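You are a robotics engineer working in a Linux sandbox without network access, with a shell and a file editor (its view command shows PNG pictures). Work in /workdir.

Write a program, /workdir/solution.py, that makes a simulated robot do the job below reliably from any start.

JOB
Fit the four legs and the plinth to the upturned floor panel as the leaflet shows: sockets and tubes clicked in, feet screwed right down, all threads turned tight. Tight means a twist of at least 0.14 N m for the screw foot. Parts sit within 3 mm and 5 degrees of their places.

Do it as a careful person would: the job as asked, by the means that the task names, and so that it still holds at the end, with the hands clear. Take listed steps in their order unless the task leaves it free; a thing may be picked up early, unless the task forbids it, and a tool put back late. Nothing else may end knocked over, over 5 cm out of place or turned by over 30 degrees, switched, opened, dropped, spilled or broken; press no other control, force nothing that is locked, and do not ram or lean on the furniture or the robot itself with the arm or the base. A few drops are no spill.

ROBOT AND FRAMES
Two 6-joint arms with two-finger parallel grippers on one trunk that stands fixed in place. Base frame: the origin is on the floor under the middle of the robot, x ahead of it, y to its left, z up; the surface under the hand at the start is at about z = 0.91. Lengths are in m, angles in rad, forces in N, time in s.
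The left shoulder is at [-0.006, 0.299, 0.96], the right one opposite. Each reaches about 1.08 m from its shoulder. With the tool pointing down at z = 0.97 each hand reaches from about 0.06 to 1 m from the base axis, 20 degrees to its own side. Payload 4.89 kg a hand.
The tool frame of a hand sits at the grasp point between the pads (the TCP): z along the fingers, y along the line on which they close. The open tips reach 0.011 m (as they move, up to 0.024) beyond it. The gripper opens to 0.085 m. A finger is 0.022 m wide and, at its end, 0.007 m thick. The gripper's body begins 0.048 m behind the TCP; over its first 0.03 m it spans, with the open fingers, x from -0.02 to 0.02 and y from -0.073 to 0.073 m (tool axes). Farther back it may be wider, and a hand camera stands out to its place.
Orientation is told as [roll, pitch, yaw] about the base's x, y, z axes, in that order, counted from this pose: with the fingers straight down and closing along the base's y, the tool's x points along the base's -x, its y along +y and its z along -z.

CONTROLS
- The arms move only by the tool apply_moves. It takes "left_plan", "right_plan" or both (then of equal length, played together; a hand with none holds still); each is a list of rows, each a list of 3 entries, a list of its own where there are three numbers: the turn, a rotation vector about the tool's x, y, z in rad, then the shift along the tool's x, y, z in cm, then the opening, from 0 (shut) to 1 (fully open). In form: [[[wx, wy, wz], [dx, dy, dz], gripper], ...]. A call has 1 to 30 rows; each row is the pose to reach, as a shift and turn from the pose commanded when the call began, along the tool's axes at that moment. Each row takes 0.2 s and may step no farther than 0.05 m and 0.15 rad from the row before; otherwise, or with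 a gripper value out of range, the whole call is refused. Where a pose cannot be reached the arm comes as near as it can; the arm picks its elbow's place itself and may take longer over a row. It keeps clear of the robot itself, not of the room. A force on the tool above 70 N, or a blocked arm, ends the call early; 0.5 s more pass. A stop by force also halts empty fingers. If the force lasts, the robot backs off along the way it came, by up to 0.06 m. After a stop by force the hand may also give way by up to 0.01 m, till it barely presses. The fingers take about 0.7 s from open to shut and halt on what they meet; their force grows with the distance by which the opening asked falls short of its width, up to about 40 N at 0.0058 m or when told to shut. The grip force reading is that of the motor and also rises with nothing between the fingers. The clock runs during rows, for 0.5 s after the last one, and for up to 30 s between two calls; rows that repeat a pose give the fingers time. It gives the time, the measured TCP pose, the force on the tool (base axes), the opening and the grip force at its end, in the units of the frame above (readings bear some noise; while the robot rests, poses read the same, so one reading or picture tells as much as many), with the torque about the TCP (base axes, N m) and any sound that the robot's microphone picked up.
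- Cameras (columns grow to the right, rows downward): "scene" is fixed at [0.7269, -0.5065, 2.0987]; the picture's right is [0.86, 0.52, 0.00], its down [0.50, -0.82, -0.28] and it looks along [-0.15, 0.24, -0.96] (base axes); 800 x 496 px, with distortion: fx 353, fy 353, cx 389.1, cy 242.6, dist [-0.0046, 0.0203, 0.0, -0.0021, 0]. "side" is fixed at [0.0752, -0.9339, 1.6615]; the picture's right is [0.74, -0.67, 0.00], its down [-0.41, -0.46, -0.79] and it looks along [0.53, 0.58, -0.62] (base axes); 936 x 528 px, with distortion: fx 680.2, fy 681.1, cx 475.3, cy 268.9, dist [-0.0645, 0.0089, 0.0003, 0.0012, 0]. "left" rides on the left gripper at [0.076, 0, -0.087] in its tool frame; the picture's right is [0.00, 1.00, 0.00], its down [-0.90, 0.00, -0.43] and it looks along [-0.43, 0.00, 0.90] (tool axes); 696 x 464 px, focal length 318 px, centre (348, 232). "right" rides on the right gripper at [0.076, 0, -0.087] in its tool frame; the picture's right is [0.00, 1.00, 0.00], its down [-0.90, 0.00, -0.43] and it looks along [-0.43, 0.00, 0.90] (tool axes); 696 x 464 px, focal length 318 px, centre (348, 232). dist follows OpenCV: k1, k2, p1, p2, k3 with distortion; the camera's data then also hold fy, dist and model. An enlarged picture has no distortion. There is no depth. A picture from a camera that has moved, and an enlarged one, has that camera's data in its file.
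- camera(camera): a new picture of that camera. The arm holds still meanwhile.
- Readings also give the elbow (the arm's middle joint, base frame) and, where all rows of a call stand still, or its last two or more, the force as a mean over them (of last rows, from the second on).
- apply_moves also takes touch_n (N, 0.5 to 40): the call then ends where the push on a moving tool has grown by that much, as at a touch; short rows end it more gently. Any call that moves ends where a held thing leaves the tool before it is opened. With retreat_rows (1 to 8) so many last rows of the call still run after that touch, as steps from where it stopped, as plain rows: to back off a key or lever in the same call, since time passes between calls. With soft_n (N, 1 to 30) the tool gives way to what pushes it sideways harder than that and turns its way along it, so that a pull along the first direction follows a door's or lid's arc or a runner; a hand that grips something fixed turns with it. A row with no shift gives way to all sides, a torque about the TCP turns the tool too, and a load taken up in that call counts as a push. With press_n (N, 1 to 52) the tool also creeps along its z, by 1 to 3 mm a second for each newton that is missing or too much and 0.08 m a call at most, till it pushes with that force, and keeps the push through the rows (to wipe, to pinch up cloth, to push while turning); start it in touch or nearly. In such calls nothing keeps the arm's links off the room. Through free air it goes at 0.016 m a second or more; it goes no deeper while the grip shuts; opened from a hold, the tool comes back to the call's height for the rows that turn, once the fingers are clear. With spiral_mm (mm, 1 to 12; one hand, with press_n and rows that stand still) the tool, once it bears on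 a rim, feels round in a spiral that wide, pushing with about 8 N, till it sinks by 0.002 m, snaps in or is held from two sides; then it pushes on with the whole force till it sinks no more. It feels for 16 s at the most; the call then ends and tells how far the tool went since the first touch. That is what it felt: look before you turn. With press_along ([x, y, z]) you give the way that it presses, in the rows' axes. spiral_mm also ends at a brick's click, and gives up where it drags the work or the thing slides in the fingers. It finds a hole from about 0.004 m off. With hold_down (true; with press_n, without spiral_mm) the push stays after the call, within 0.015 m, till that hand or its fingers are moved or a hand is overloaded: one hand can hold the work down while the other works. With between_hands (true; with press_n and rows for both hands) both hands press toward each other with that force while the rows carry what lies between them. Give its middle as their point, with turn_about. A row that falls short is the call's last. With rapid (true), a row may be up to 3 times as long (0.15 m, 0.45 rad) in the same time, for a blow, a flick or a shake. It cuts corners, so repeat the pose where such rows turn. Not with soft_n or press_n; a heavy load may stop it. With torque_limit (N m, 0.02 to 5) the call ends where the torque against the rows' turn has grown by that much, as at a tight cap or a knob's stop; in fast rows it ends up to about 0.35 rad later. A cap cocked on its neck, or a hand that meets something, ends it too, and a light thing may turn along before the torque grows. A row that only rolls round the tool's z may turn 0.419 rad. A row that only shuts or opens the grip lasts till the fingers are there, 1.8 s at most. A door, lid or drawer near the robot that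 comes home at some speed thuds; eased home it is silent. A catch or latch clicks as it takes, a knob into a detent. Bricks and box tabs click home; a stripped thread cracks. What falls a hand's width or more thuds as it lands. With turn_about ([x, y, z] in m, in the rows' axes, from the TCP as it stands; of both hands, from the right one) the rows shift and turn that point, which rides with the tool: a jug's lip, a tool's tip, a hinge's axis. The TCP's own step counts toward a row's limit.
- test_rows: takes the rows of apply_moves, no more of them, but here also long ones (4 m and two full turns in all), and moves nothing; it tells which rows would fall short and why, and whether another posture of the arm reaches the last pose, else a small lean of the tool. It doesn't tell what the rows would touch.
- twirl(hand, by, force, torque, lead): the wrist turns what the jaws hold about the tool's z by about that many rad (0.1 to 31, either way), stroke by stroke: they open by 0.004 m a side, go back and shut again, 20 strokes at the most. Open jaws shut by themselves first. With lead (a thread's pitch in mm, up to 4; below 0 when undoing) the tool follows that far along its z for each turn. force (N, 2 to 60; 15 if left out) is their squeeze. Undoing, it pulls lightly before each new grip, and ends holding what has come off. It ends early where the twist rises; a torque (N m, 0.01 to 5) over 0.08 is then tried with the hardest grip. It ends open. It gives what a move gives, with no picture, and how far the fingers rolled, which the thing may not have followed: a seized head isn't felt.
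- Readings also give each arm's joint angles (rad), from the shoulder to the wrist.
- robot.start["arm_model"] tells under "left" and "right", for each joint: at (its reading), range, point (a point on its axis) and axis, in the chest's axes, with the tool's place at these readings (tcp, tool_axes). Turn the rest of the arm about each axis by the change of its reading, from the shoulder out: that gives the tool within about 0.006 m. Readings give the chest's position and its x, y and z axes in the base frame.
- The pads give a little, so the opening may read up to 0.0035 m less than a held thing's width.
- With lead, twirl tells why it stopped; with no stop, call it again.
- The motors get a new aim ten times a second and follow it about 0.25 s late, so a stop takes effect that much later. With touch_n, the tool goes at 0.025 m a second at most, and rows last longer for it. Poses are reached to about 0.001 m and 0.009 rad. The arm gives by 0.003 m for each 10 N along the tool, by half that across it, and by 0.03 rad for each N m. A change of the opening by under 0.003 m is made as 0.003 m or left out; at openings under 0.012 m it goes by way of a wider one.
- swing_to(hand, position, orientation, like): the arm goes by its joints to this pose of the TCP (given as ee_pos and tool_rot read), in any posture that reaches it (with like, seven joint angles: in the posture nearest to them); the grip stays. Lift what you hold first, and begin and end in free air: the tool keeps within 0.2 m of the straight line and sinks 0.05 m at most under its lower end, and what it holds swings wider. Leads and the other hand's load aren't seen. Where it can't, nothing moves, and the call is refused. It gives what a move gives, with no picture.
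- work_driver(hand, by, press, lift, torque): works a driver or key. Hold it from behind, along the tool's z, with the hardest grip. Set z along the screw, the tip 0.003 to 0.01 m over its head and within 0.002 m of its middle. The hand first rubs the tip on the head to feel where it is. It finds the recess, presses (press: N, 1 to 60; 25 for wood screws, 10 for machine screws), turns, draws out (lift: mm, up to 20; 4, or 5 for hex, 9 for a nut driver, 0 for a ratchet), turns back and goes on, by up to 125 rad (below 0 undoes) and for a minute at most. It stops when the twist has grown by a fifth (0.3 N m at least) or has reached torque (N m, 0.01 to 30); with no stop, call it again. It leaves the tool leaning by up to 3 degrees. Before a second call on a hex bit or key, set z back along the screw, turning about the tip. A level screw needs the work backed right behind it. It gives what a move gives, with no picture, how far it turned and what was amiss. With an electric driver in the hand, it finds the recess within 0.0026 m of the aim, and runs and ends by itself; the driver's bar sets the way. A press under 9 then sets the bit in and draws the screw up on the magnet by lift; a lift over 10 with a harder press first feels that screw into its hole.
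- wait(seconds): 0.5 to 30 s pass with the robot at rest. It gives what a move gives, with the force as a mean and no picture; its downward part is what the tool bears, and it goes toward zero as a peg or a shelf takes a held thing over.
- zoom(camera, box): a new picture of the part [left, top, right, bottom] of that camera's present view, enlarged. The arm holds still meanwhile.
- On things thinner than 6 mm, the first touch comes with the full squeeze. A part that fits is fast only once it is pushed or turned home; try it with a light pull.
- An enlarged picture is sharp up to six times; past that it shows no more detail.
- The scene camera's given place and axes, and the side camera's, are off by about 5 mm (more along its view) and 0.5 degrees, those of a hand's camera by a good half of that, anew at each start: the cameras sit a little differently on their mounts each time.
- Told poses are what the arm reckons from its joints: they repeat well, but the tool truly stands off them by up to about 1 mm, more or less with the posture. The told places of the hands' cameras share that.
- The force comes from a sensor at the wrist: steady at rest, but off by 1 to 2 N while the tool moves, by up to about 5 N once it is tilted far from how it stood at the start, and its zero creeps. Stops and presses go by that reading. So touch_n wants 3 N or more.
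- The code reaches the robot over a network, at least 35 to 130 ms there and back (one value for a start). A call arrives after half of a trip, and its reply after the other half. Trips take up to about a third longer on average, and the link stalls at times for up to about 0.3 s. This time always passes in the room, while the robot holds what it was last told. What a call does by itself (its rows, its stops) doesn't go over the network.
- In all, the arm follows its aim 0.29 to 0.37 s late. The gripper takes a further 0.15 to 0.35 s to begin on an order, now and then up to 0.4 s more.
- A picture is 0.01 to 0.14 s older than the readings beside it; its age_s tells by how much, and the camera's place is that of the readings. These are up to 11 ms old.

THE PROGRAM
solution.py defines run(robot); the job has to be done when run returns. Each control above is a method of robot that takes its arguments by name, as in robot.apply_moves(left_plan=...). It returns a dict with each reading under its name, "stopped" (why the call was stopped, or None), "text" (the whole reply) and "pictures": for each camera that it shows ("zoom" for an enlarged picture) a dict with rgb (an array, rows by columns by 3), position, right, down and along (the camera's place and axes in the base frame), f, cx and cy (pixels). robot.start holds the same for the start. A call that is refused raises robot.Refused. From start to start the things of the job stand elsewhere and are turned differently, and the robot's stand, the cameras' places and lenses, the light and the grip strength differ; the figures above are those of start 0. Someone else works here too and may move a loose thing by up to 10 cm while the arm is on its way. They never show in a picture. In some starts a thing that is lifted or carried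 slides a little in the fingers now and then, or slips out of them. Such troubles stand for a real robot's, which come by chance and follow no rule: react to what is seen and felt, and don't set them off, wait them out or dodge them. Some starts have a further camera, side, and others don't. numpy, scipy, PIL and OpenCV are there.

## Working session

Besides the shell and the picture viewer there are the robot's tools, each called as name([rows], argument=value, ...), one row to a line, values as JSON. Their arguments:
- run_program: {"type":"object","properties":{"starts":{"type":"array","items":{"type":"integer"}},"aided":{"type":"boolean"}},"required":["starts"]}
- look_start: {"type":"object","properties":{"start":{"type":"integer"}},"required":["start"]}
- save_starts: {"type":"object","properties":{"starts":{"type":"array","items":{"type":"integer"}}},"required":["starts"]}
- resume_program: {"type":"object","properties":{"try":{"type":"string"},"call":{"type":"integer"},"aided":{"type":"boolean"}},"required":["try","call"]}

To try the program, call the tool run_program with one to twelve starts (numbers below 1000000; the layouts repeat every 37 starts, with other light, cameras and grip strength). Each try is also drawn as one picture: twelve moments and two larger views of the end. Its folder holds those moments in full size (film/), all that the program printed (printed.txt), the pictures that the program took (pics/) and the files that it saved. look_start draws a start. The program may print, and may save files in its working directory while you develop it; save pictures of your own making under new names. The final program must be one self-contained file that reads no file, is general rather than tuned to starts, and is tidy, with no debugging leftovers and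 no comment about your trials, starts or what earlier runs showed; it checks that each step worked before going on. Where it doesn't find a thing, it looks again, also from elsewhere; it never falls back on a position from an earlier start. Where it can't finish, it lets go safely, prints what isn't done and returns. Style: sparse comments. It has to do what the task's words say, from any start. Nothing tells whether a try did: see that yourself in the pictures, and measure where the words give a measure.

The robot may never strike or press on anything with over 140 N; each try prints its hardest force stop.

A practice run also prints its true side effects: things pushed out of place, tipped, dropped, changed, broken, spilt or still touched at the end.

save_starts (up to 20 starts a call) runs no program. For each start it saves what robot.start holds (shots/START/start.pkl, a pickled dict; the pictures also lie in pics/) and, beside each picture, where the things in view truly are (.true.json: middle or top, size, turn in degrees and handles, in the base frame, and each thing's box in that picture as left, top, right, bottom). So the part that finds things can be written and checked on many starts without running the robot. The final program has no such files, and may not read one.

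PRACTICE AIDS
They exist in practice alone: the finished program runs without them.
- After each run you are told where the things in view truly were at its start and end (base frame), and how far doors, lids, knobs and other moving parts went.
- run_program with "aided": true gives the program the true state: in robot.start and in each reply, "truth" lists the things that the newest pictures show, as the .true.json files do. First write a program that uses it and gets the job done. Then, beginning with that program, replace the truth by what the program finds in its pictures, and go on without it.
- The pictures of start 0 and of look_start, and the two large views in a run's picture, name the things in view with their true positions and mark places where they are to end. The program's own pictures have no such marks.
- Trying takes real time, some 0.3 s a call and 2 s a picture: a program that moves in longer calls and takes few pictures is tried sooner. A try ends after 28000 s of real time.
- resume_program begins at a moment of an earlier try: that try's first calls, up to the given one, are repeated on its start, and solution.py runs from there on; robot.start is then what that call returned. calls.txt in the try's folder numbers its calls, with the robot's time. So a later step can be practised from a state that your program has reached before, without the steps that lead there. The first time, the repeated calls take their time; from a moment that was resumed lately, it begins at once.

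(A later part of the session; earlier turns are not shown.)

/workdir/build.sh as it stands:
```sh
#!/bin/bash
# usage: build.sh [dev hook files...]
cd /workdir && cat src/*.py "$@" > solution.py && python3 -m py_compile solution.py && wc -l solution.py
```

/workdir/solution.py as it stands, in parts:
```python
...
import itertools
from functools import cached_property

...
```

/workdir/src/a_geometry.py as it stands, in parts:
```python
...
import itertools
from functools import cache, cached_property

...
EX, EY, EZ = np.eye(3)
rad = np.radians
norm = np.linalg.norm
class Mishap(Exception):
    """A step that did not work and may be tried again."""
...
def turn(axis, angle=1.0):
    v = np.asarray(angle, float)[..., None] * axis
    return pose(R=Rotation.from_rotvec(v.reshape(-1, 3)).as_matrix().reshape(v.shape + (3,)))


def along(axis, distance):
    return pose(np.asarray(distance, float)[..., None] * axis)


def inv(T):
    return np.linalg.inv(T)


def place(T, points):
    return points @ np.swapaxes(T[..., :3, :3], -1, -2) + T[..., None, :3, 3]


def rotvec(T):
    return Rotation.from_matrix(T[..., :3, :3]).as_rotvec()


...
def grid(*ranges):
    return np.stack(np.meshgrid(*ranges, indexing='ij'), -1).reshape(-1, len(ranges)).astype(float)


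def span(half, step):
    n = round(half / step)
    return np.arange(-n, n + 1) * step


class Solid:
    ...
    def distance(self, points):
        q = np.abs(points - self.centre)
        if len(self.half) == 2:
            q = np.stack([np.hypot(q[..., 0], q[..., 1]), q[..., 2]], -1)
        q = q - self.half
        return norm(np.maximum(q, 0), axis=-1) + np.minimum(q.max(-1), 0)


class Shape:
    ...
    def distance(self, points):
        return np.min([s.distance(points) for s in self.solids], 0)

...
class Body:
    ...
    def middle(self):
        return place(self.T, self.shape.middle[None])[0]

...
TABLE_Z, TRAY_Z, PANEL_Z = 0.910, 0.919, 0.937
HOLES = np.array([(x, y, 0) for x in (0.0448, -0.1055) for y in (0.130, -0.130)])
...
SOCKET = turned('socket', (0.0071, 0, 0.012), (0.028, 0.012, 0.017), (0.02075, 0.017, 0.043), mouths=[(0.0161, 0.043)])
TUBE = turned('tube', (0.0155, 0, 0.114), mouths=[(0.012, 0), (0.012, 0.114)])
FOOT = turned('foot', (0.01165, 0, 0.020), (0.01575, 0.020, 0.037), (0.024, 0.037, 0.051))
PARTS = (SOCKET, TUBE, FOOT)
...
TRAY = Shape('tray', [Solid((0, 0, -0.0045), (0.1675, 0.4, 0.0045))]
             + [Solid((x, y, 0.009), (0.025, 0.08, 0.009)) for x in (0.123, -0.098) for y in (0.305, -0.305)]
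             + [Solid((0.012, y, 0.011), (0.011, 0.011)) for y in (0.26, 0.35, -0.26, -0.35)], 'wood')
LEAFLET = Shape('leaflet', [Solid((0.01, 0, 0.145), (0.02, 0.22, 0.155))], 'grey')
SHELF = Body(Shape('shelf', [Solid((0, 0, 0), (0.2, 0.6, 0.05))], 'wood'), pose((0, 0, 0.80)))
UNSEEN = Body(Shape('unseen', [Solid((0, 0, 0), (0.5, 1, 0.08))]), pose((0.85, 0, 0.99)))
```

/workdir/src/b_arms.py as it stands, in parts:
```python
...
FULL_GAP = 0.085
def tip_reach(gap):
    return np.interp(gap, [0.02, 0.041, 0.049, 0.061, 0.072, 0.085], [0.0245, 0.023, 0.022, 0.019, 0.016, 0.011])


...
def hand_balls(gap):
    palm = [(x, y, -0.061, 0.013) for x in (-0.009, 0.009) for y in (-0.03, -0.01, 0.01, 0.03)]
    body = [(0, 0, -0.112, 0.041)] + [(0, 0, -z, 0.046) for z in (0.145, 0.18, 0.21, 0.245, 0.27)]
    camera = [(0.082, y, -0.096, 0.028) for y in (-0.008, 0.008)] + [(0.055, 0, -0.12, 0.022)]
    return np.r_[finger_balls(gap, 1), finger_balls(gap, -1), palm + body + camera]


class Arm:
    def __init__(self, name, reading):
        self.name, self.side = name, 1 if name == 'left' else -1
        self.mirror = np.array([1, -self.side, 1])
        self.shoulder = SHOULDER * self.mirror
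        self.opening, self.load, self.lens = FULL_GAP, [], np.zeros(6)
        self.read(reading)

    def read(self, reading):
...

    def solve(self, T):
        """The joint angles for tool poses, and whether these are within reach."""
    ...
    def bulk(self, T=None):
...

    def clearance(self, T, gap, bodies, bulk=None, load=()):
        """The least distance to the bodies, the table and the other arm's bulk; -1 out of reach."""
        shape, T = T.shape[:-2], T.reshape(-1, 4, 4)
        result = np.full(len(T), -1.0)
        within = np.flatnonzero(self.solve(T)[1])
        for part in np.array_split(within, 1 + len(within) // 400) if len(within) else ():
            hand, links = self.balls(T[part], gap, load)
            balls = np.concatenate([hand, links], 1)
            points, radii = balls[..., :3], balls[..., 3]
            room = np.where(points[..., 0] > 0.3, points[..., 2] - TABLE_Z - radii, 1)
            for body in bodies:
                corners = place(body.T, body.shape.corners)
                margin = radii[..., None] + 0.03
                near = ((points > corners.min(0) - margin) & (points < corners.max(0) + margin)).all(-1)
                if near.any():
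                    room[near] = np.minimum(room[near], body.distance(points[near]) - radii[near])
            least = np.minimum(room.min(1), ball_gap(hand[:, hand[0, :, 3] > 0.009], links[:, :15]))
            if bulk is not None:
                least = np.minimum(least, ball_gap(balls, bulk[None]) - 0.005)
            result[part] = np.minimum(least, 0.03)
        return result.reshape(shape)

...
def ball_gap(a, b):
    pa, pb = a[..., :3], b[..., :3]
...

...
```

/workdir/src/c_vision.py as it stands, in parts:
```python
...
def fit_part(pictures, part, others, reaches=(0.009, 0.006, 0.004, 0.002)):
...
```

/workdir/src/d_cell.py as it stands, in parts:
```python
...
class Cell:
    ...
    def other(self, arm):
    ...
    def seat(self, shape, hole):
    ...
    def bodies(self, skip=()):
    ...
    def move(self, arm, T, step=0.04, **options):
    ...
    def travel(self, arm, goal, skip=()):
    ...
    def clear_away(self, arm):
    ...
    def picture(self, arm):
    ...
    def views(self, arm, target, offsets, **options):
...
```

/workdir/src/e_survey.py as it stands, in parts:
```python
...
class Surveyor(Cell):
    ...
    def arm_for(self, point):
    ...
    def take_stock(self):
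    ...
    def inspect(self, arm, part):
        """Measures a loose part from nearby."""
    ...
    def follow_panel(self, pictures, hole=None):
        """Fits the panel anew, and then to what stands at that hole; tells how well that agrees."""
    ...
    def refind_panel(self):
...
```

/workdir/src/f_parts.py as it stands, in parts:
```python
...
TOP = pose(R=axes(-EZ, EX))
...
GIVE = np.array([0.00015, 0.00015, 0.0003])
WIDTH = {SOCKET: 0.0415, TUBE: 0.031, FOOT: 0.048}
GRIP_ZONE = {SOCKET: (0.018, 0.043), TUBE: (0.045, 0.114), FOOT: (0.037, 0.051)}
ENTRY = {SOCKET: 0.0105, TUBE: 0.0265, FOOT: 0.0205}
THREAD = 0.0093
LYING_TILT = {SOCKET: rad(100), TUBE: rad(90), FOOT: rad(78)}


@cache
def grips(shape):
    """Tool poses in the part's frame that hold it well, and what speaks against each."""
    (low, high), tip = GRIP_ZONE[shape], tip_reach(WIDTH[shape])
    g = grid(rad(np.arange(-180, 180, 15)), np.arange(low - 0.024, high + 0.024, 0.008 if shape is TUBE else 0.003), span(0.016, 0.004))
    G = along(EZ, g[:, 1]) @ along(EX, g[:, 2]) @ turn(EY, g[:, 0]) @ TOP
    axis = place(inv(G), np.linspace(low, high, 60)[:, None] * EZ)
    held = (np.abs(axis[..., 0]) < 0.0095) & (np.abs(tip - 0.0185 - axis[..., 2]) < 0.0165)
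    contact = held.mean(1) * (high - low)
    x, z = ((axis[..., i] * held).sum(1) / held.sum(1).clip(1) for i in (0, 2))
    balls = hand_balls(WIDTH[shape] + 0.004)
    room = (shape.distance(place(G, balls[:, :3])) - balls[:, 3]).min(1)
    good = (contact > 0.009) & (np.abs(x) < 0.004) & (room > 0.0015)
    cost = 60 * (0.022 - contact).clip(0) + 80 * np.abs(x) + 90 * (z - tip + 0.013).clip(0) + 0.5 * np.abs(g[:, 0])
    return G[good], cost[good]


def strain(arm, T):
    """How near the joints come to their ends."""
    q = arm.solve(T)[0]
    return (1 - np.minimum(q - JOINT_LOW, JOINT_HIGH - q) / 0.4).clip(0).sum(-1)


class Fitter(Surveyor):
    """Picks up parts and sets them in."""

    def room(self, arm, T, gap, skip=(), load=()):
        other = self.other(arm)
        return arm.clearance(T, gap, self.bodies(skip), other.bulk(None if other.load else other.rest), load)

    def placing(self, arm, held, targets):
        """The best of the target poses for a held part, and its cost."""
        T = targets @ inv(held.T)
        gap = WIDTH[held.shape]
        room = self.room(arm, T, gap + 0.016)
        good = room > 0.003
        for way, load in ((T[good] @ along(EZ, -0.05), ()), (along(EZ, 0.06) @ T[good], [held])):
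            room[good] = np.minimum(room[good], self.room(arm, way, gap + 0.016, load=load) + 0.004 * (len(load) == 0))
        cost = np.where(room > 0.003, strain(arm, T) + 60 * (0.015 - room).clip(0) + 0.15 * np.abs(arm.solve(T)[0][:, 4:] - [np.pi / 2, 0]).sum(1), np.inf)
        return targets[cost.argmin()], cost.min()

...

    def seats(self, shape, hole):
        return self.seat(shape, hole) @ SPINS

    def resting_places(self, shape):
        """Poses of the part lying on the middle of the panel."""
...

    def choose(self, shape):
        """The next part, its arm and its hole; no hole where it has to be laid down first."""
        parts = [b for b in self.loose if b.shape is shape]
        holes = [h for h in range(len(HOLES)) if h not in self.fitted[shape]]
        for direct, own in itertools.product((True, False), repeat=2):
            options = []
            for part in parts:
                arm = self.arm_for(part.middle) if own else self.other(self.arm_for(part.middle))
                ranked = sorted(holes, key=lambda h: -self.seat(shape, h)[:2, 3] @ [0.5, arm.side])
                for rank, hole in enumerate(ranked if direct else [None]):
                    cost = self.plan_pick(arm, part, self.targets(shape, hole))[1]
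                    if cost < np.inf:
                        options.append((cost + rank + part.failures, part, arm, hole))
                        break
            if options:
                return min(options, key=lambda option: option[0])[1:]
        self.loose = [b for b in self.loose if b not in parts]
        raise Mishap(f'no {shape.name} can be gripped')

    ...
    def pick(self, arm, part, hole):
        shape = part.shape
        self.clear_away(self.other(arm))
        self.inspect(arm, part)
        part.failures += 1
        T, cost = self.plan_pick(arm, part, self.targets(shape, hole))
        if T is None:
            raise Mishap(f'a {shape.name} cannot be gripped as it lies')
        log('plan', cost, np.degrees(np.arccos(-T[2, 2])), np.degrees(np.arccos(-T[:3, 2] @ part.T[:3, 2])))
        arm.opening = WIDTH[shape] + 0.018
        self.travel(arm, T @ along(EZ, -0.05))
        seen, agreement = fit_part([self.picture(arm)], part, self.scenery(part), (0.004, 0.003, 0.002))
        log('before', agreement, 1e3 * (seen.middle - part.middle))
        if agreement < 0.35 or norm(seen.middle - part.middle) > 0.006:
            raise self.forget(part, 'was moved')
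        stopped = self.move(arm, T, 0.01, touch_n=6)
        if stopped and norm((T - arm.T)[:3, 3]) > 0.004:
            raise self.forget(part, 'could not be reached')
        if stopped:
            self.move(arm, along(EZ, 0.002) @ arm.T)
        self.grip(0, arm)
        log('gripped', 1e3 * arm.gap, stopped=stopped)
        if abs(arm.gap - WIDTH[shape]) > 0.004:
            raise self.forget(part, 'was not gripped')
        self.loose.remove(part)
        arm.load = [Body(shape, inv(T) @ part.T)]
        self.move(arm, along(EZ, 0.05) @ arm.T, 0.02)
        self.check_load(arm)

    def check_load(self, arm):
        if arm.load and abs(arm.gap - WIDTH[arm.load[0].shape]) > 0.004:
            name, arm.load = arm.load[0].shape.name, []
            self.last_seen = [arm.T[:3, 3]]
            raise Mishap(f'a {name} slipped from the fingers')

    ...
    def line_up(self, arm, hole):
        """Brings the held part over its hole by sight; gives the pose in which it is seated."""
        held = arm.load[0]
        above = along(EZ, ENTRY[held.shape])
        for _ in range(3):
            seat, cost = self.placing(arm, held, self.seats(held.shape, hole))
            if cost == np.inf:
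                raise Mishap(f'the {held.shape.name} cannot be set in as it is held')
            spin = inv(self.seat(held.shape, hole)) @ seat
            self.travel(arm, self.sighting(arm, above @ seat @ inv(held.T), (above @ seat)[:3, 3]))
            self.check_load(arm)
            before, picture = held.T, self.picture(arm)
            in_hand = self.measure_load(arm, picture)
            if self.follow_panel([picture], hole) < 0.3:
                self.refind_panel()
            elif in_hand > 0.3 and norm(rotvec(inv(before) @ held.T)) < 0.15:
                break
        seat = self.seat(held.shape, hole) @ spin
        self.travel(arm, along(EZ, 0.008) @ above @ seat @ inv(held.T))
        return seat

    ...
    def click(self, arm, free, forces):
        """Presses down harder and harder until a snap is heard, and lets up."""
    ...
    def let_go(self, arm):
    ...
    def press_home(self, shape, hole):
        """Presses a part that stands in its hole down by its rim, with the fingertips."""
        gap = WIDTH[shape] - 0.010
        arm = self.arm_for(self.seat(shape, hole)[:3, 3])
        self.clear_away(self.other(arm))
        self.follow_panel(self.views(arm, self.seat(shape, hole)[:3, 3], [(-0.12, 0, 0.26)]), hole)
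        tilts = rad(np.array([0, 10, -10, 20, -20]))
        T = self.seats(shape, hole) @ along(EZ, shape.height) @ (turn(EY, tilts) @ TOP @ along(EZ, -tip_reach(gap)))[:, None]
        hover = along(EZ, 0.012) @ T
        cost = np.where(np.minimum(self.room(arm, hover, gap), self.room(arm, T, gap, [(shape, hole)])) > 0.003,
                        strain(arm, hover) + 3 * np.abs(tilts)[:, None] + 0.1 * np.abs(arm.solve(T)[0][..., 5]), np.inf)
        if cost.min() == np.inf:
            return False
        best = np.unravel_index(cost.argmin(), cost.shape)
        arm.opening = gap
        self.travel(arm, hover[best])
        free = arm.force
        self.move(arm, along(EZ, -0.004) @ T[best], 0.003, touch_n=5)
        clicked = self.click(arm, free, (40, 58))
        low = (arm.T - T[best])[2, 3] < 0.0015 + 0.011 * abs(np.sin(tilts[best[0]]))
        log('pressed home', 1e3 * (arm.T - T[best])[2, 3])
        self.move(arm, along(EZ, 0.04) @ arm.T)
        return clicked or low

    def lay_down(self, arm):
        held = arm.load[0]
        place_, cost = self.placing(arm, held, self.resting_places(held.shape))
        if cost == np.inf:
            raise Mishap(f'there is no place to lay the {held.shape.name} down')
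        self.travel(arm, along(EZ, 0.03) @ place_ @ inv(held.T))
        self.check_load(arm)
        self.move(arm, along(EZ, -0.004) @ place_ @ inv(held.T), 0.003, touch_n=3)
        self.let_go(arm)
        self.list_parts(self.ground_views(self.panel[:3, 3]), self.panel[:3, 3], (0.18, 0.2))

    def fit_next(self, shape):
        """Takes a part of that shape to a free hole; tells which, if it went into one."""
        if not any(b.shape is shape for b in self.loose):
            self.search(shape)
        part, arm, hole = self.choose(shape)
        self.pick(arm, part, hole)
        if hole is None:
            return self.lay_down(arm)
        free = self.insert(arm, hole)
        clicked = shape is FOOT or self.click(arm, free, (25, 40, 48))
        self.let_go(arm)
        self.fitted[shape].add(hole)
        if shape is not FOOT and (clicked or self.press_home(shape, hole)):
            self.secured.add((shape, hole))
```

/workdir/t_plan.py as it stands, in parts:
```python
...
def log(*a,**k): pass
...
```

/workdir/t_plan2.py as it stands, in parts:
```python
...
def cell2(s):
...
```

View /workdir/pics/m.png

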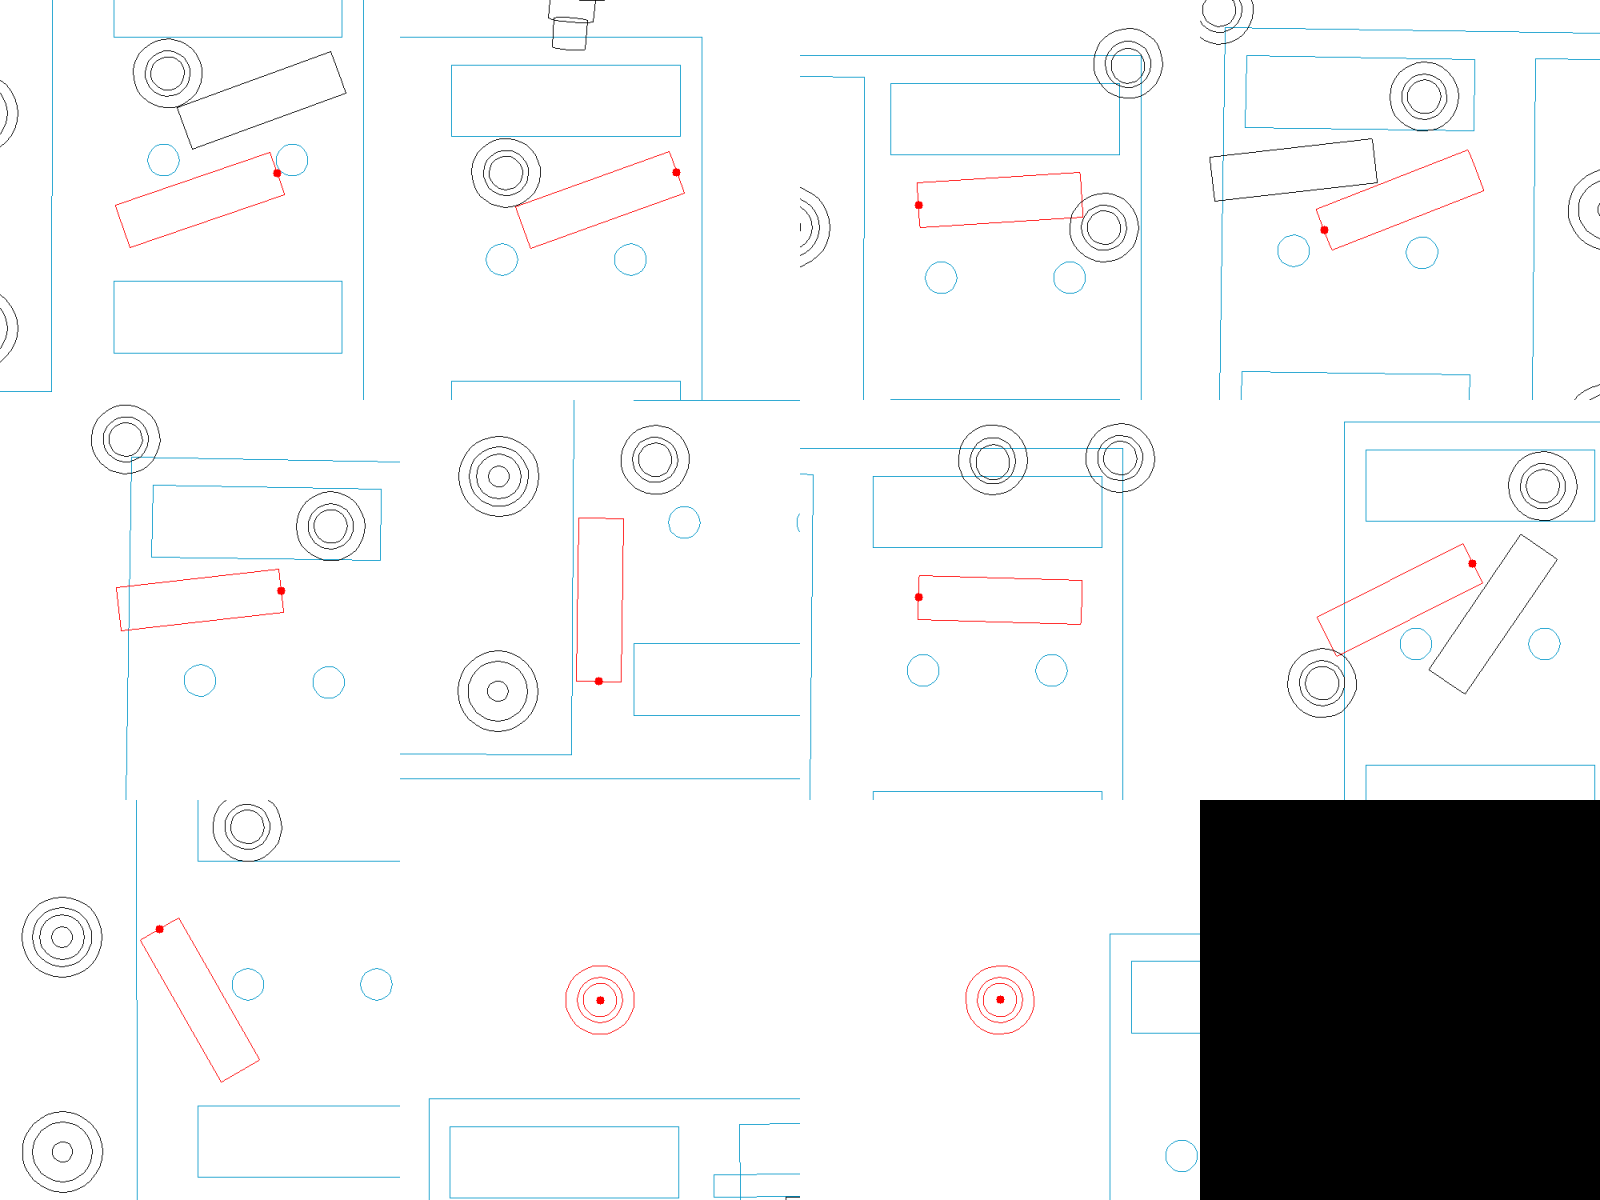

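```bash
cd /workdir && python3 - <<'EOF'
p='/workdir/src/f_parts.py'; s=open(p).read()
a=s.index("WIDTH = {"); b=s.index("def strain(")
s=s[:a]+'''ENTRY = {SOCKET: 0.0105, TUBE: 0.0265, FOOT: 0.0205}
THREAD = 0.0093
LYING_TILT = {SOCKET: rad(100), TUBE: rad(90), FOOT: rad(78)}


class Hold:
    """A round stretch of a part by which the pads can take it.

    A grip is a row of: lean, height and offset in the part's frame, spin about its axis,
    spare opening, and sideways shift of the open hand.
    """

    def __init__(self, shape, width, low, high):
        self.shape, self.width, self.low, self.high = shape, width, low, high

    def tool(self, grips):
        return along(EZ, grips[..., 1]) @ along(EX, grips[..., 2]) @ turn(EY, grips[..., 0]) @ TOP

    def cost(self, grips):
        G, tip, length = self.tool(grips), tip_reach(self.width), self.high - self.low
        axis = place(inv(G), np.linspace(self.low, self.high, 60)[:, None] * EZ)
        held = (np.abs(axis[..., 0]) < 0.0095) & (np.abs(tip - 0.018 - axis[..., 2]) < 0.017)
        contact = held.mean(1) * length
        x, z = ((axis[..., i] * held).sum(1) / held.sum(1).clip(1) for i in (0, 2))
        balls = hand_balls(self.width + 0.004)
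        room = (self.shape.distance(place(G, balls[:, :3])) - balls[:, 3]).min(1)
        cost = 60 * (0.022 - contact).clip(0) + 80 * np.abs(x) + 90 * (z - tip + 0.013).clip(0) + 400 * (z - tip + 0.004).clip(0)
        return np.where((contact > min(0.009, 0.8 * length)) & (np.abs(x) < 0.005) & (room > 0.0015), cost, np.inf)

    @cached_property
    def grips(self):
        heights = np.arange(self.low - 0.024, self.high + 0.024, 0.008 if self.shape is TUBE else 0.003)
        grips = grid(rad(np.arange(-180, 180, 15)), heights, span(0.02, 0.004), [0], [0.012], [0])
        return grips[self.cost(grips) < np.inf]


HOLD = {SOCKET: Hold(SOCKET, 0.0415, 0.018, 0.043), TUBE: Hold(TUBE, 0.031, 0.045, 0.114), FOOT: Hold(FOOT, 0.048, 0.037, 0.051)}
SPARE_HOLD = {SOCKET: Hold(SOCKET, 0.056, 0.012, 0.017), TUBE: Hold(TUBE, 0.031, 0.012, 0.114), FOOT: Hold(FOOT, 0.0315, 0.02, 0.037)}


'''+s[b:]
a=s.index("    def placing("); b=s.index("    def seats(")
s=s[:a]+'''    def placing(self, arm, held, width, targets):
        """The best of the target poses for a held part, and its cost."""
        T = targets @ inv(held.T)
        room = self.room(arm, T, width + 0.016)
        good = room > 0.002
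        for way, load in ((T[good] @ along(EZ, -0.05), ()), (along(EZ, 0.06) @ T[good], [held])):
            room[good] = np.minimum(room[good], self.room(arm, way, width + 0.016, load=load))
        wrist = np.abs(arm.solve(T)[0][:, 4:] - [np.pi / 2, 0]).sum(1)
        cost = strain(arm, T) + 60 * (0.015 - room).clip(0) + 0.15 * wrist + 0.4 * np.arccos(-T[:, 2, 2].clip(-1, 1))
        cost[(room <= 0.002) | (T[:, 2, 2] > 0.1)] = np.inf
        return targets[cost.argmin()], cost.min()

    def picking(self, arm, part, hold, grips, crowding=True):
        """The tool poses for these grips, and their cost."""
        T = part.T @ turn(EZ, grips[:, 3]) @ hold.tool(grips) @ along(EY, grips[:, 5])
        play = grips[:, 4] / 2 - np.abs(grips[:, 5])
        cost = (0.6 * np.arccos(-T[:, 2, 2].clip(-1, 1)) + 1.5 * np.abs(T[:, 2, 1]) + strain(arm, T)
                + 80 * (0.009 - play).clip(0) + 600 * (0.003 - play).clip(0) + 60 * np.abs(grips[:, 5]))
        cost[(T[:, 2, 2] > -0.3) | ~arm.solve(T)[1] | ~arm.solve(along(EZ, 0.05) @ T)[1]] = np.inf
        for spare in np.unique(grips[:, 4]) if crowding else ():
            i = np.flatnonzero((grips[:, 4] == spare) & (cost < np.inf))
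            room = np.min([self.room(arm, T[i] @ along(EZ, -back), hold.width + gap, [part]) - 0.03 * back
                           for back, gap in ((0, 0), (0, spare), (0.015, spare), (0.05, spare))], 0)
            cost[i] += 200 * (0.006 - room).clip(0) + 1500 * (0.001 - room).clip(0)
        return T, cost

    def plan_pick(self, arm, part, hole):
        """The best grip by which the part can be taken and then set in or laid down, and its cost."""
        hold, targets = self.hold_and_targets(part.shape, hole)
        usable = hold.grips[(targets @ hold.tool(hold.grips)[:, None])[..., 2, 2].min(1) < 0.1]
        grips = (usable[:, None] + np.arange(24)[:, None] * np.pi / 12 * np.eye(6)[3]).reshape(-1, 6)
        firmness = np.repeat(hold.cost(usable), 24)
        bound = firmness + self.picking(arm, part, hold, grips, crowding=False)[1]
        cost, order = np.full(len(grips), np.inf), np.argsort(bound)[:np.isfinite(bound).sum()]
        for batch in np.array_split(order, 1 + len(order) // 300):
            if len(batch) and bound[batch[0]] < cost.min() + 1.5:
                cost[batch] = firmness[batch] + self.picking(arm, part, hold, grips[batch])[1]
        starts = {}
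        for i in np.argsort(cost)[:min(80, np.isfinite(cost).sum())]:
            kind = round(grips[i, 0], 1), round(grips[i, 1] / 0.024)
            if kind not in starts:
                later = self.placing(arm, Body(part.shape, inv(hold.tool(grips[i]))), hold.width, targets)[1]
                starts[kind] = cost[i] + later, later, grips[i]
        best, random = (None, np.inf), np.random.default_rng(0)
        for total, later, grip in sorted(starts.values(), key=lambda start: start[0])[:3]:
            for scale in (1, 0.6, 0.3) if total < np.inf else ():
                tries = grip + scale * random.normal(size=(70, 6)) * [0.04, 0.002, 0.0015, 0.08, 0.006, 0.0015]
                tries[:, 4] = (tries[:, 4] / 0.004).round().clip(1, 5) * 0.004
                tries[0] = grip
                costs = hold.cost(tries) + self.picking(arm, part, hold, tries)[1] + later
                grip, total = tries[costs.argmin()], costs.min()
            best = min(best, (grip, total), key=lambda plan: plan[1])
        return best

'''+s[b:]
a=s.index("    def choose("); b=s.index("        seen, agreement = fit_part([self.picture(arm)]")
s=s[:a]+'''    def hold_and_targets(self, shape, hole):
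        return (SPARE_HOLD[shape], self.resting_places(shape)) if hole is None else (HOLD[shape], self.seats(shape, hole))

    def choose(self, shape):
        """The next part, its arm and its hole; no hole where it has to be laid down first."""
        parts = [b for b in self.loose if b.shape is shape]
        holes = [h for h in range(len(HOLES)) if h not in self.fitted[shape]]
        options = []
        for extra, own, rank in ((0, True, 0), (0.5, True, 1), (1, False, 0), (1.5, False, 1), (2, True, None), (3, False, None)):
            for part in parts:
                arm = self.arm_for(part.middle) if own else self.other(self.arm_for(part.middle))
                ranked = sorted(holes, key=lambda h: -self.seat(shape, h)[:2, 3] @ [0.5, arm.side])
                if rank is None or rank < len(holes):
                    hole = None if rank is None else ranked[rank]
                    options.append((self.plan_pick(arm, part, hole)[1] + extra + part.failures, part, arm, hole))
            if min(option[0] for option in options) < 4.5 + extra:
                break
        cost, part, arm, hole = min(options, key=lambda option: option[0])
        if cost > 16:
            self.loose = [b for b in self.loose if b not in parts]
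            raise Mishap(f'no {shape.name} can be gripped')
        return part, arm, hole

    def pick(self, arm, part, hole):
        shape = part.shape
        self.clear_away(self.other(arm))
        self.inspect(arm, part)
        part.failures += 1
        grip, cost = self.plan_pick(arm, part, hole)
        if cost > 14:
            raise Mishap(f'a {shape.name} cannot be gripped as it lies')
        hold = self.hold_and_targets(shape, hole)[0]
        T = self.picking(arm, part, hold, grip[None], crowding=False)[0][0]
        log('plan', cost, np.degrees(np.arccos(-T[2, 2])), np.degrees(grip[0]), 1e3 * grip[[1, 2, 4, 5]])
        arm.opening = hold.width + grip[4]
        self.travel(arm, T @ along(EZ, -0.05))
'''+s[b:]
s=s.replace("if abs(arm.gap - WIDTH[shape]) > 0.004:","if abs(arm.gap - hold.width) > 0.004:")
s=s.replace("arm.load = [Body(shape, inv(T) @ part.T)]","arm.load, arm.width = [Body(shape, inv(hold.tool(grip)))], hold.width")
s=s.replace("abs(arm.gap - WIDTH[arm.load[0].shape]) > 0.004","abs(arm.gap - arm.width) > 0.004")
s=s.replace("self.placing(arm, held, self.seats","self.placing(arm, held, arm.width, self.seats").replace("self.placing(arm, held, self.resting","self.placing(arm, held, arm.width, self.resting")
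s=s.replace("gap = WIDTH[shape] - 0.010","gap = HOLD[shape].width - 0.010")
open(p,'w').write(s)
p='/workdir/src/a_geometry.py'; s=open(p).read()
s=s.replace("import cache, cached_property","import cached_property"); open(p,'w').write(s)
p='/workdir/src/b_arms.py'; s=open(p).read()
s=s.replace("self.opening, self.load, self.lens = FULL_GAP, [], np.zeros(6)","self.opening, self.load, self.width, self.lens = FULL_GAP, [], 0, np.zeros(6)"); open(p,'w').write(s)
EOF
cat > t_plan3.py <<'EOF'
from t_plan2 import *
for s in [0,1,2,3,4,5,6,7,8,9,10,11,17,23,25,29][int(sys.argv[1])::2]:
    c=cell2(s); out=[]; t=time.time()
    for shape in PARTS:
        if shape is FOOT: c.plinth_fitted=True
        for _ in range(4):
            try: part,arm,hole=c.choose(shape)
            except Mishap as m: out.append(str(m)); c.fitted[shape]={0,1,2,3}; break
            g,cost=c.plan_pick(arm,part,hole); hold=c.hold_and_targets(shape,hole)[0]; T=c.picking(arm,part,hold,g[None])[0][0]
            if cost>3 or hole is None or arm is not c.arm_for(part.middle): out.append('%s%s%s %.1f t%d b%d o%d y%.1f r%.1f'%(shape.name[0],arm.name[0],hole,cost,np.degrees(np.arccos(-T[2,2])),np.degrees(g[0]),g[4]*1e3,g[5]*1e3,1e3*c.room(arm,T,hold.width+g[4],[part])))
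            c.loose.remove(part); c.fitted[shape].add(hole if hole is not None else min({0,1,2,3}-c.fitted[shape]))
    print(s,'%.0fs'%(time.time()-t),' | '.join(out),flush=True)
EOF
export OMP_NUM_THREADS=1 OPENBLAS_NUM_THREADS=1; (timeout 570 python3 t_plan3.py 0 > /tmp/p0 2>&1 &  timeout 570 python3 t_plan3.py 1 > /tmp/p1 2>&1; wait); cat /tmp/p0 /tmp/p1
```

```text
0 137s 
2 117s 
4 154s tl0 3.4 t25 b76 o20 y0.2 r1.0
6 146s 
1 113s 
3 142s 
5 130s 
7 150s 
```

```bash
cd /workdir && python3 - <<'EOF'
p='/workdir/src/b_arms.py'; s=open(p).read()
a=s.index("            points, radii = balls[..., :3]"); b=s.index("            result[part] = np.minimum(least, 0.03)")
s=s[:a]+'''            low, high = (balls[..., :3] - balls[..., 3:]).min(0) - 0.03, (balls[..., :3] + balls[..., 3:]).max(0) + 0.03
            least = np.where(balls[..., 0] > 0.3, balls[..., 2] - TABLE_Z - balls[..., 3], 1).min(1)
            least = np.minimum(least, ball_gap(hand[:, hand[0, :, 3] > 0.02], links[:, :15]))
            for body in bodies:
                corners = place(body.T, body.shape.corners)
                near = balls[:, ((high > corners.min(0)) & (low < corners.max(0))).all(1)]
                if near.size:
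                    least = np.minimum(least, (body.distance(near[..., :3]) - near[..., 3]).min(1))
            if bulk is not None:
                near = ((high[:, None] > bulk[:, :3] - bulk[:, 3:]) & (low[:, None] < bulk[:, :3] + bulk[:, 3:])).all(2)
                if near.any():
                    least = np.minimum(least, ball_gap(balls[:, near.any(1)], bulk[None, near.any(0)]) - 0.005)
'''+s[b:]
open(p,'w').write(s)
p='/workdir/src/a_geometry.py'; s=open(p).read()
s=s.replace('''        q = np.abs(points - self.centre)
        if len(self.half) == 2:
            q = np.stack([np.hypot(q[..., 0], q[..., 1]), q[..., 2]], -1)
        q = q - self.half
        return norm(np.maximum(q, 0), axis=-1) + np.minimum(q.max(-1), 0)
''','''        x, y, z = (np.abs(points[..., i] - self.centre[i]) for i in range(3))
        sides = [q - h for q, h in zip((x, y, z) if len(self.half) == 3 else (np.sqrt(x * x + y * y), z), self.half)]
        return np.sqrt(sum(np.maximum(q, 0) ** 2 for q in sides)) + np.minimum(np.maximum.reduce(sides), 0)
''')
open(p,'w').write(s)
EOF
cat > t_tmp.py <<'EOF'
from t_plan2 import *
import cProfile,pstats
c=cell2(4); [h.grips for h in HOLD.values()]
pr=cProfile.Profile(); pr.enable()
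for p in c.loose:
    t=time.time(); print(p.shape.name,c.plan_pick(c.arm_for(p.middle),p,0 if p.middle[1]>0 else 1)[1],time.time()-t)
pr.disable(); pstats.Stats(pr).sort_stats('cumtime').print_stats(16)
EOF
OMP_NUM_THREADS=1 python3 t_tmp.py | cut -c1-150
```

```text
socket 0.9086574199476456 0.6178770065307617
socket 0.25056680904532636 0.6269915103912354
socket 0.2505667522932795 0.6989448070526123
socket 0.7235207277306049 0.7790200710296631
tube 0.01888218361856185 1.1812865734100342
tube 0.7615540158448241 1.077331781387329
tube 3.5440632572678474 1.630483865737915
tube 3.3199138210885426 1.4255950450897217
foot 0.5011641584321075 1.129655122756958
foot 0.5018410217842493 0.8018186092376709
foot 0.5005887929881826 0.8281502723693848
foot 0.5269020963693175 0.7810831069946289
         6651778 function calls (6651776 primitive calls) in 11.578 seconds

   Ordered by: cumulative time
   List reduced from 212 to 16 due to restriction <16>

   ncalls  tottime  percall  cumtime  percall filename:lineno(function)
       12    0.023    0.002   11.578    0.965 /workdir/src/f_parts.py:86(plan_pick)
     2206    0.012    0.000   10.896    0.005 /workdir/src/f_parts.py:56(room)
      257    0.074    0.000   10.582    0.041 /workdir/src/f_parts.py:72(picking)
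     2206    1.569    0.001    8.799    0.004 /workdir/src/b_arms.py:89(clearance)
     4368    0.147    0.000    3.949    0.001 /workdir/src/b_arms.py:81(balls)
     7803    0.010    0.000    2.801    0.000 /workdir/src/a_geometry.py:130(distance)
     4368    0.709    0.000    2.378    0.001 /workdir/src/b_arms.py:64(forward)
     7905    0.037    0.000    2.225    0.000 /workdir/src/a_geometry.py:106(distance)
    26736    0.802    0.000    2.046    0.000 /workdir/src/a_geometry.py:89(distance)
     2206    0.010    0.000    1.739    0.001 /workdir/src/b_arms.py:86(bulk)
     7525    0.451    0.000    1.594    0.000 /workdir/src/b_arms.py:46(solve)
   244013    1.549    0.000    1.549    0.000 {method 'reduce' of 'numpy.ufunc' objects}
    51609    0.826    0.000    0.898    0.000 /workdir/src/a_geometry.py:44(place)
       90    0.005    0.000    0.859    0.010 /workdir/src/f_parts.py:60(placing)
```

```bash
cd /workdir && python3 - <<'EOF'
p='/workdir/src/f_parts.py'; s=open(p).read()
s=s.replace("for scale in (1, 0.6, 0.3) if total < np.inf else ():","for scale in (1, 0.6, 0.3) if 1.2 < total < best[1] + 4 else ():")
s=s.replace("""                    options.append((self.plan_pick(arm, part, hole)[1] + extra + part.failures, part, arm, hole))
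""","""                    options.append((self.plan_pick(arm, part, hole)[1] + extra + part.failures, part, arm, hole))
                    if options[-1][0] < 2.5:
                        break
""")
s=s.replace("grips = grid(rad(np.arange(-180, 180, 15)), heights, span(0.02, 0.004), [0], [0.012], [0])","grips = grid(rad(np.arange(-180, 180, 15)), heights, span(0.02, 0.004), [0], [0.016], [0])")
open(p,'w').write(s)
EOF
cat > src/g_feet.py <<'EOF'

# ---------------------------------------------------------------- screwing the feet down

PITCH = 0.003
TIGHT = 0.22


class Screwer(Fitter):
    """Screws feet down with one hand and tightens them while the other holds the tube."""

    def stroke(self, arm, hole, bulk, height=0.0, enough=4.0):
        """Where the longest free clockwise turn of the hand round a foot begins, and its angle."""
        best, step = (None, 0), 0.15
        spins = self.seat(FOOT, hole) @ turn(EZ, -np.arange(0, 4 * np.pi, step)) @ along(EZ, 0.044 + height)
        for lean in rad([0, -12, 12, -24, 24, -36, 36]):
            T = spins @ turn(EY, lean) @ TOP @ along(EZ, -0.011)
            free = arm.clearance(T, HOLD[FOOT].width + 0.016, self.bodies([(FOOT, hole)]), bulk) > 0.003
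            free &= arm.solve(T @ along(EZ, -0.035))[1] & (np.abs(arm.solve(T)[0][:, 5]) < 2.9)
            run = max(np.split(np.arange(len(T)), np.flatnonzero(~free)), key=len)[1:]
            if (len(run) - 1) * step > best[1] + 0.3:
                best = T[run[0]], (len(run) - 1) * step
            if best[1] >= enough:
                break
        return best

    def take(self, arm, T, width, back=0.035):
        """Comes up to a fitted part with open fingers."""
        arm.opening = width + 0.016
        self.travel(arm, T @ along(EZ, -back))
        if self.move(arm, T, 0.01, touch_n=6):
            raise Mishap(f'the {arm.name} hand met something at a leg')

    def squeeze(self, arm, width):
        self.grip(0, arm)
        if abs(arm.gap - width) > 0.004:
            raise Mishap(f'the {arm.name} hand did not grip the leg')

    def round_foot(self, hole, T, angle, step, lead=PITCH):
        seat = self.seat(FOOT, hole)
        angles = np.linspace(0, angle, int(np.ceil(angle / step)) + 1)
        return seat @ turn(EZ, -angles) @ along(EZ, -lead * angles / (2 * np.pi)) @ inv(seat) @ T

    def check_leg(self, hole):
        target = self.seat(TUBE, hole)[:3, 3]
        arm = self.arm_for(target)
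        self.clear_away(self.other(arm))
        for _ in range(2):
            if self.follow_panel(self.views(arm, target + 0.08 * EZ, [(-0.13, 0, 0.2)]), hole) > 0.3:
                return arm
            self.refind_panel()
        raise Mishap('a leg is not where it should be')

    def run_down(self, arm, hole):
        """Turns the foot until it is down; the tube then slips round in its socket."""
        width = HOLD[FOOT].width
        start, angle = self.stroke(arm, hole, self.other(arm).bulk(), THREAD)
        if angle < 1:
            raise Mishap('there is no room to turn a foot')
        log('stroke', angle, np.degrees(np.arccos(-start[2, 2])))
        self.take(arm, start, width)
        for done in np.arange(0, 2 * np.pi * THREAD / PITCH + 3, angle):
            T = along(EZ, -min(done * PITCH / (2 * np.pi), THREAD)) @ start
            rows = self.round_foot(hole, T, angle, 0.3 if start[2, 2] < -0.999 else 0.15)
            if done:
                self.play({arm: rows[::-1]}, rapid=True)
            self.squeeze(arm, width)
            free = arm.torque
            stopped = self.play({arm: rows[1:]}, rapid=True, torque_limit=0.25)
            log('turned', arm.torque - free, arm.force, stopped=stopped)
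            self.grip(width + 0.014, arm)
            if stopped:
                break
        self.move(arm, arm.T @ along(EZ, -0.035))

    def plan_tightening(self, hole):
        """The arm that holds the tube and its pose, and the stroke of the other."""
        hold, plans = HOLD[TUBE], []
        grips = grid(rad([-90, -75, -60, 60, 75, 90]), [0.07, 0.085, 0.095], [0], np.arange(24) * np.pi / 12, [0], [0])
        T = self.seat(TUBE, hole) @ turn(EZ, grips[:, 3]) @ hold.tool(grips) @ along(EZ, -0.004)
        for holder in self.arms:
            room = np.min([self.room(holder, T @ along(EZ, -back), hold.width + 0.016, [(TUBE, hole)]) for back in (0, 0.025, 0.05)], 0)
            cost = strain(holder, T) + 100 * (0.012 - room).clip(0)
            for i in np.argsort(np.where(room > 0.003, cost, np.inf))[:min(14, (room > 0.003).sum())]:
                bulk = np.concatenate(holder.balls(T[i], hold.width + 0.016))
                start, angle = self.stroke(self.other(holder), hole, bulk, enough=1.5)
                if angle > 0.5:
                    plans.append((cost[i] + 3 * (1 + start[2, 2]) - 0.7 * min(angle, 1.8), holder, T[i], start, angle))
        if not plans:
            raise Mishap('there is no room for both hands at a leg')
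        return min(plans, key=lambda plan: plan[0])[1:]

    def tighten(self, hole):
        holder, T, start, angle = self.plan_tightening(hole)
        arm, width = self.other(holder), HOLD[FOOT].width
        log('tighten', angle, np.degrees(np.arccos(-start[2, 2])), np.degrees(np.arccos(-T[2, 2])), holder=holder.name)
        self.clear_away(arm)
        self.take(holder, T, HOLD[TUBE].width, 0.05)
        self.squeeze(holder, HOLD[TUBE].width)
        start = self.round_foot(hole, start, 0.15, 0.15, 0)[-1]
        self.take(arm, start, width)
        rows = self.round_foot(hole, start, angle - 0.3, 0.02, 0)
        for _ in range(int(22 / angle) + 1):
            free = arm.torque[2]
            self.squeeze(arm, width)
            stopped = self.play({arm: rows[1:]}, torque_limit=TIGHT + 0.03)
            twist = arm.torque[2] - free
            log('twist', twist, holder.torque, arm.force, np.degrees(rotvec(inv(start) @ arm.T)), stopped=stopped)
            self.grip(width + 0.014, arm)
            if twist > TIGHT:
                self.secured.add((FOOT, hole))
                break
            self.move(arm, start)
        self.grip(HOLD[TUBE].width + 0.016, holder)
        self.move(arm, arm.T @ along(EZ, -0.035))
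        self.clear_away(arm)
        self.move(holder, holder.T @ along(EZ, -0.05))

    def screw_down(self, hole):
        self.run_down(self.check_leg(hole), hole)
        self.check_leg(hole)
        self.tighten(hole)
EOF
cat > src/z_job.py <<'EOF'

# ---------------------------------------------------------------- the job

class Job(Screwer):

    def recover(self):
        """Gets the hands free and away from the work after a mishap."""
        for arm in self.arms:
            if arm.load and abs(arm.gap - arm.width) > 0.004:
                arm.load, self.last_seen = [], [arm.T[:3, 3]]
            if not arm.load and arm.opening == 0:
                self.grip(arm.gap + 0.014, arm)
        for arm in self.arms:
            if arm.T[2, 3] < 1.15:
                self.move(arm, along(EZ, 0.05) @ arm.T if arm.load else arm.T @ along(EZ, -0.04), 0.01, touch_n=15)

    def persist(self, step, done, tries):
        for _ in range(tries):
            if done():
                return
            try:
                step()
            except Mishap as mishap:
                print(f'Trying again: {mishap}.')
                self.recover()
        if not done():
            raise Mishap('too many tries')

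    def advance(self, shape):
        for arm in self.arms:
            if arm.load:
                return self.lay_down(arm)
        standing = [hole for hole in self.fitted[shape] if (shape, hole) not in self.secured]
        if not standing:
            self.fit_next(shape)
        elif shape is FOOT:
            self.screw_down(standing[0])
        elif self.press_home(shape, standing[0]):
            self.secured.add((shape, standing[0]))

    def fit_all(self, shape):
        self.persist(lambda: self.advance(shape), lambda: all((shape, h) in self.secured for h in range(len(HOLES))), 20)


def run(robot):
    job = Job(robot)
    job.take_stock()
    for shape in PARTS:
        job.fit_all(shape)
    for arm in job.arms:
        job.clear_away(arm)
EOF
python3 - <<'EOF'
p='/workdir/src/f_parts.py'; s=open(p).read()
s=s.replace("""        clicked = shape is FOOT or self.click(arm, free, (25, 40, 48))
        self.let_go(arm)
        self.fitted[shape].add(hole)
        if shape is not FOOT and (clicked or self.press_home(shape, hole)):
            self.secured.add((shape, hole))
""","""        if shape is not FOOT and self.click(arm, free, (25, 40, 48)):
            self.secured.add((shape, hole))
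        self.fitted[shape].add(hole)
        self.let_go(arm)
""").replace('''"""Takes a part of that shape to a free hole; tells which, if it went into one."""''','''"""Takes a part of that shape to a free hole."""''')
open(p,'w').write(s)
EOF
cat > dev/log.py <<'EOF'

import pickle as _pk, time as _tm, traceback as _tb
_S=dict(truth=[],t=0,n=0,pic=0,job=None,pics=[])
_LOG=open('log.txt','w')
_print=print
def print(*a):
    _print(*a); _LOG.write('%6.1f #%d !! '%(_S['t'],_S['n'])+' '.join(map(str,a))+'\n'); _LOG.flush()
def log(tag,*vals,body=None,**kw):
    out=[tag]+[(str(np.round(v,2 if np.abs(v).max()<3 else 1).tolist()) if not isinstance(v,str) else v) for v in vals]+[f'{k}={v}' for k,v in kw.items() if v]
    if body is not None:
        c=[t for t in _S['truth'] if body.shape.name in t['name']]
        if c:
            t=min(c,key=lambda t:norm(t['centre']-body.middle))
            out.append('ERR %s tilt %.1f/%s'%((1e3*(body.middle-t['centre'])).round(1).tolist(),np.degrees(np.arccos(body.T[2,2].clip(-1,1))),t['tilt']))
    j=_S['job']
    if tag in('target','panel') and j:
        c=[t for t in _S['truth'] if t['name']=='unit floor panel']
        if c: out.append('PERR %s'%(1e3*(j.panel[:2,3]-c[0]['centre'][:2])).round(1).tolist())
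    _LOG.write('%6.1f #%d p%d '%(_S['t'],_S['n'],_S['pic'])+' '.join(out)+'\n'); _LOG.flush()
class _Rb:
    def __init__(s,r): s.r=r; s.start=r.start; s.Refused=r.Refused
    def __getattr__(s,k):
        f=getattr(s.r,k)
        def g(**a):
            j=_S['job']
            if j: _pk.dump(_state(j),_S['sf']); _S['sf'].flush()
            r=f(**a); _S['n']+=1; _S['t']=r.get('t',_S['t'])
            if r.get('truth'): t=r['truth']; _S['truth']=t['things'] if isinstance(t,dict) else t
            if k=='camera':
                _S['pic']+=1; d=dict(r['pictures'][a['camera']]); d['rgb']=cv2.imencode('.png',d['rgb'])[1] if _KEEP else None
                _pk.dump(dict(n=_S['n'],pic=_S['pic'],cam=a['camera'],data=d,truth=_S['truth'],state=_state(j)),_S['pf']); _S['pf'].flush()
            if r.get('stopped') and k=='apply_moves' and not any(o in a for o in('touch_n','torque_limit','press_n')): log('STOP',r['stopped'])
            for x in r['text'].splitlines():
                if x.startswith(('heard','row')) or 'short' in x: log('TEXT',x[:200])
            return r
        return g
_KEEP=True
_SH={s.name:s for s in PARTS+(TRAY,LEAFLET,SHELF.shape,UNSEEN.shape)}
def _bodies(bs): return [(b.shape.name,b.T,b.score) for b in bs if b.shape.name in _SH]
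def _state(j):
    return dict(n=_S['n'],panel=j.panel,plinth=j.plinth,plinth_fitted=j.plinth_fitted,furniture=_bodies(j.furniture),loose=_bodies(j.loose),
        fitted={s.name:set(h) for s,h in j.fitted.items()},secured={(s.name,h) for s,h in j.secured},
        arms=[dict(name=a.name,lens=a.lens,opening=a.opening,width=a.width,gap=a.gap,T=a.T,load=_bodies(a.load)) for a in j.arms])
def _mk(l):
    out=[]
    for n,T,sc in l: b=Body(_SH[n],T); b.score=sc; out.append(b)
    return out
def _restore(j,d):
    j.panel,j.plinth,j.plinth_fitted=d['panel'],d['plinth'],d['plinth_fitted']; j.furniture=[SHELF]+_mk(d['furniture'][1:]); j.loose=_mk(d['loose'])
    j.fitted={_SH[n]:h for n,h in d['fitted'].items()}; j.secured={(_SH[n],h) for n,h in d['secured']}
    for a,e in zip(j.arms,d['arms']): a.lens,a.opening,a.width,a.load=e['lens'],e['opening'],e['width'],_mk(e['load'])
_init=Job.__init__
def _init2(j,robot):
    _init(j,robot); _S['job']=j
    if 'RESUME' in globals():
        f=open('/workdir/runs/%s/states.pkl'%RESUME[0],'rb')
        while True:
            d=_pk.load(f)
            if d['n']>=RESUME[1]: break
        _restore(j,d); _S['n']=RESUME[1]; j.take_stock=lambda:None; j.fixed_cameras=['scene']
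Job.__init__=_init2
_run=run
def run(robot):
    _S['sf']=open('states.pkl','wb'); _S['pf']=open('pics.pkl','wb')
    try: _run(_Rb(robot))
    except Exception: print(_tb.format_exc()[-900:])
    print('end t=%.0f calls %d pics %d cpu %.0f'%(_S['t'],_S['n'],_S['pic'],_tm.process_time()))
EOF
./build.sh dev/log.py; df -h /workdir | tail -1; du -sh runs; export OMP_NUM_THREADS=1 OPENBLAS_NUM_THREADS=1; (timeout 570 python3 t_plan3.py 0 > /tmp/p0 2>&1 &  timeout 570 python3 t_plan3.py 1 > /tmp/p1 2>&1; wait); cat /tmp/p0 /tmp/p1
```

```text
1577 solution.py
/dev/vda        252G  2.9G   79G   4% /
1.2G	runs
0 15s 
2 13s 
4 15s tl0 3.4 t25 b76 o20 y0.2 r1.0
6 14s 
8 19s tr3 3.4 t23 b-90 o20 y-0.0 r2.1
10 15s 
17 14s 
25 15s 
1 15s 
3 15s 
5 14s 
7 14s 
9 15s 
11 14s flNone 2.7 t59 b120 o20 y-0.5 r16.0
23 14s no foot can be gripped
29 14s 
```

```bash
cd /workdir
ls src; wc -l solution.py
```

```text
a_geometry.py
b_arms.py
c_vision.py
d_cell.py
e_survey.py
f_parts.py
g_feet.py
z_job.py
1577 solution.py
```

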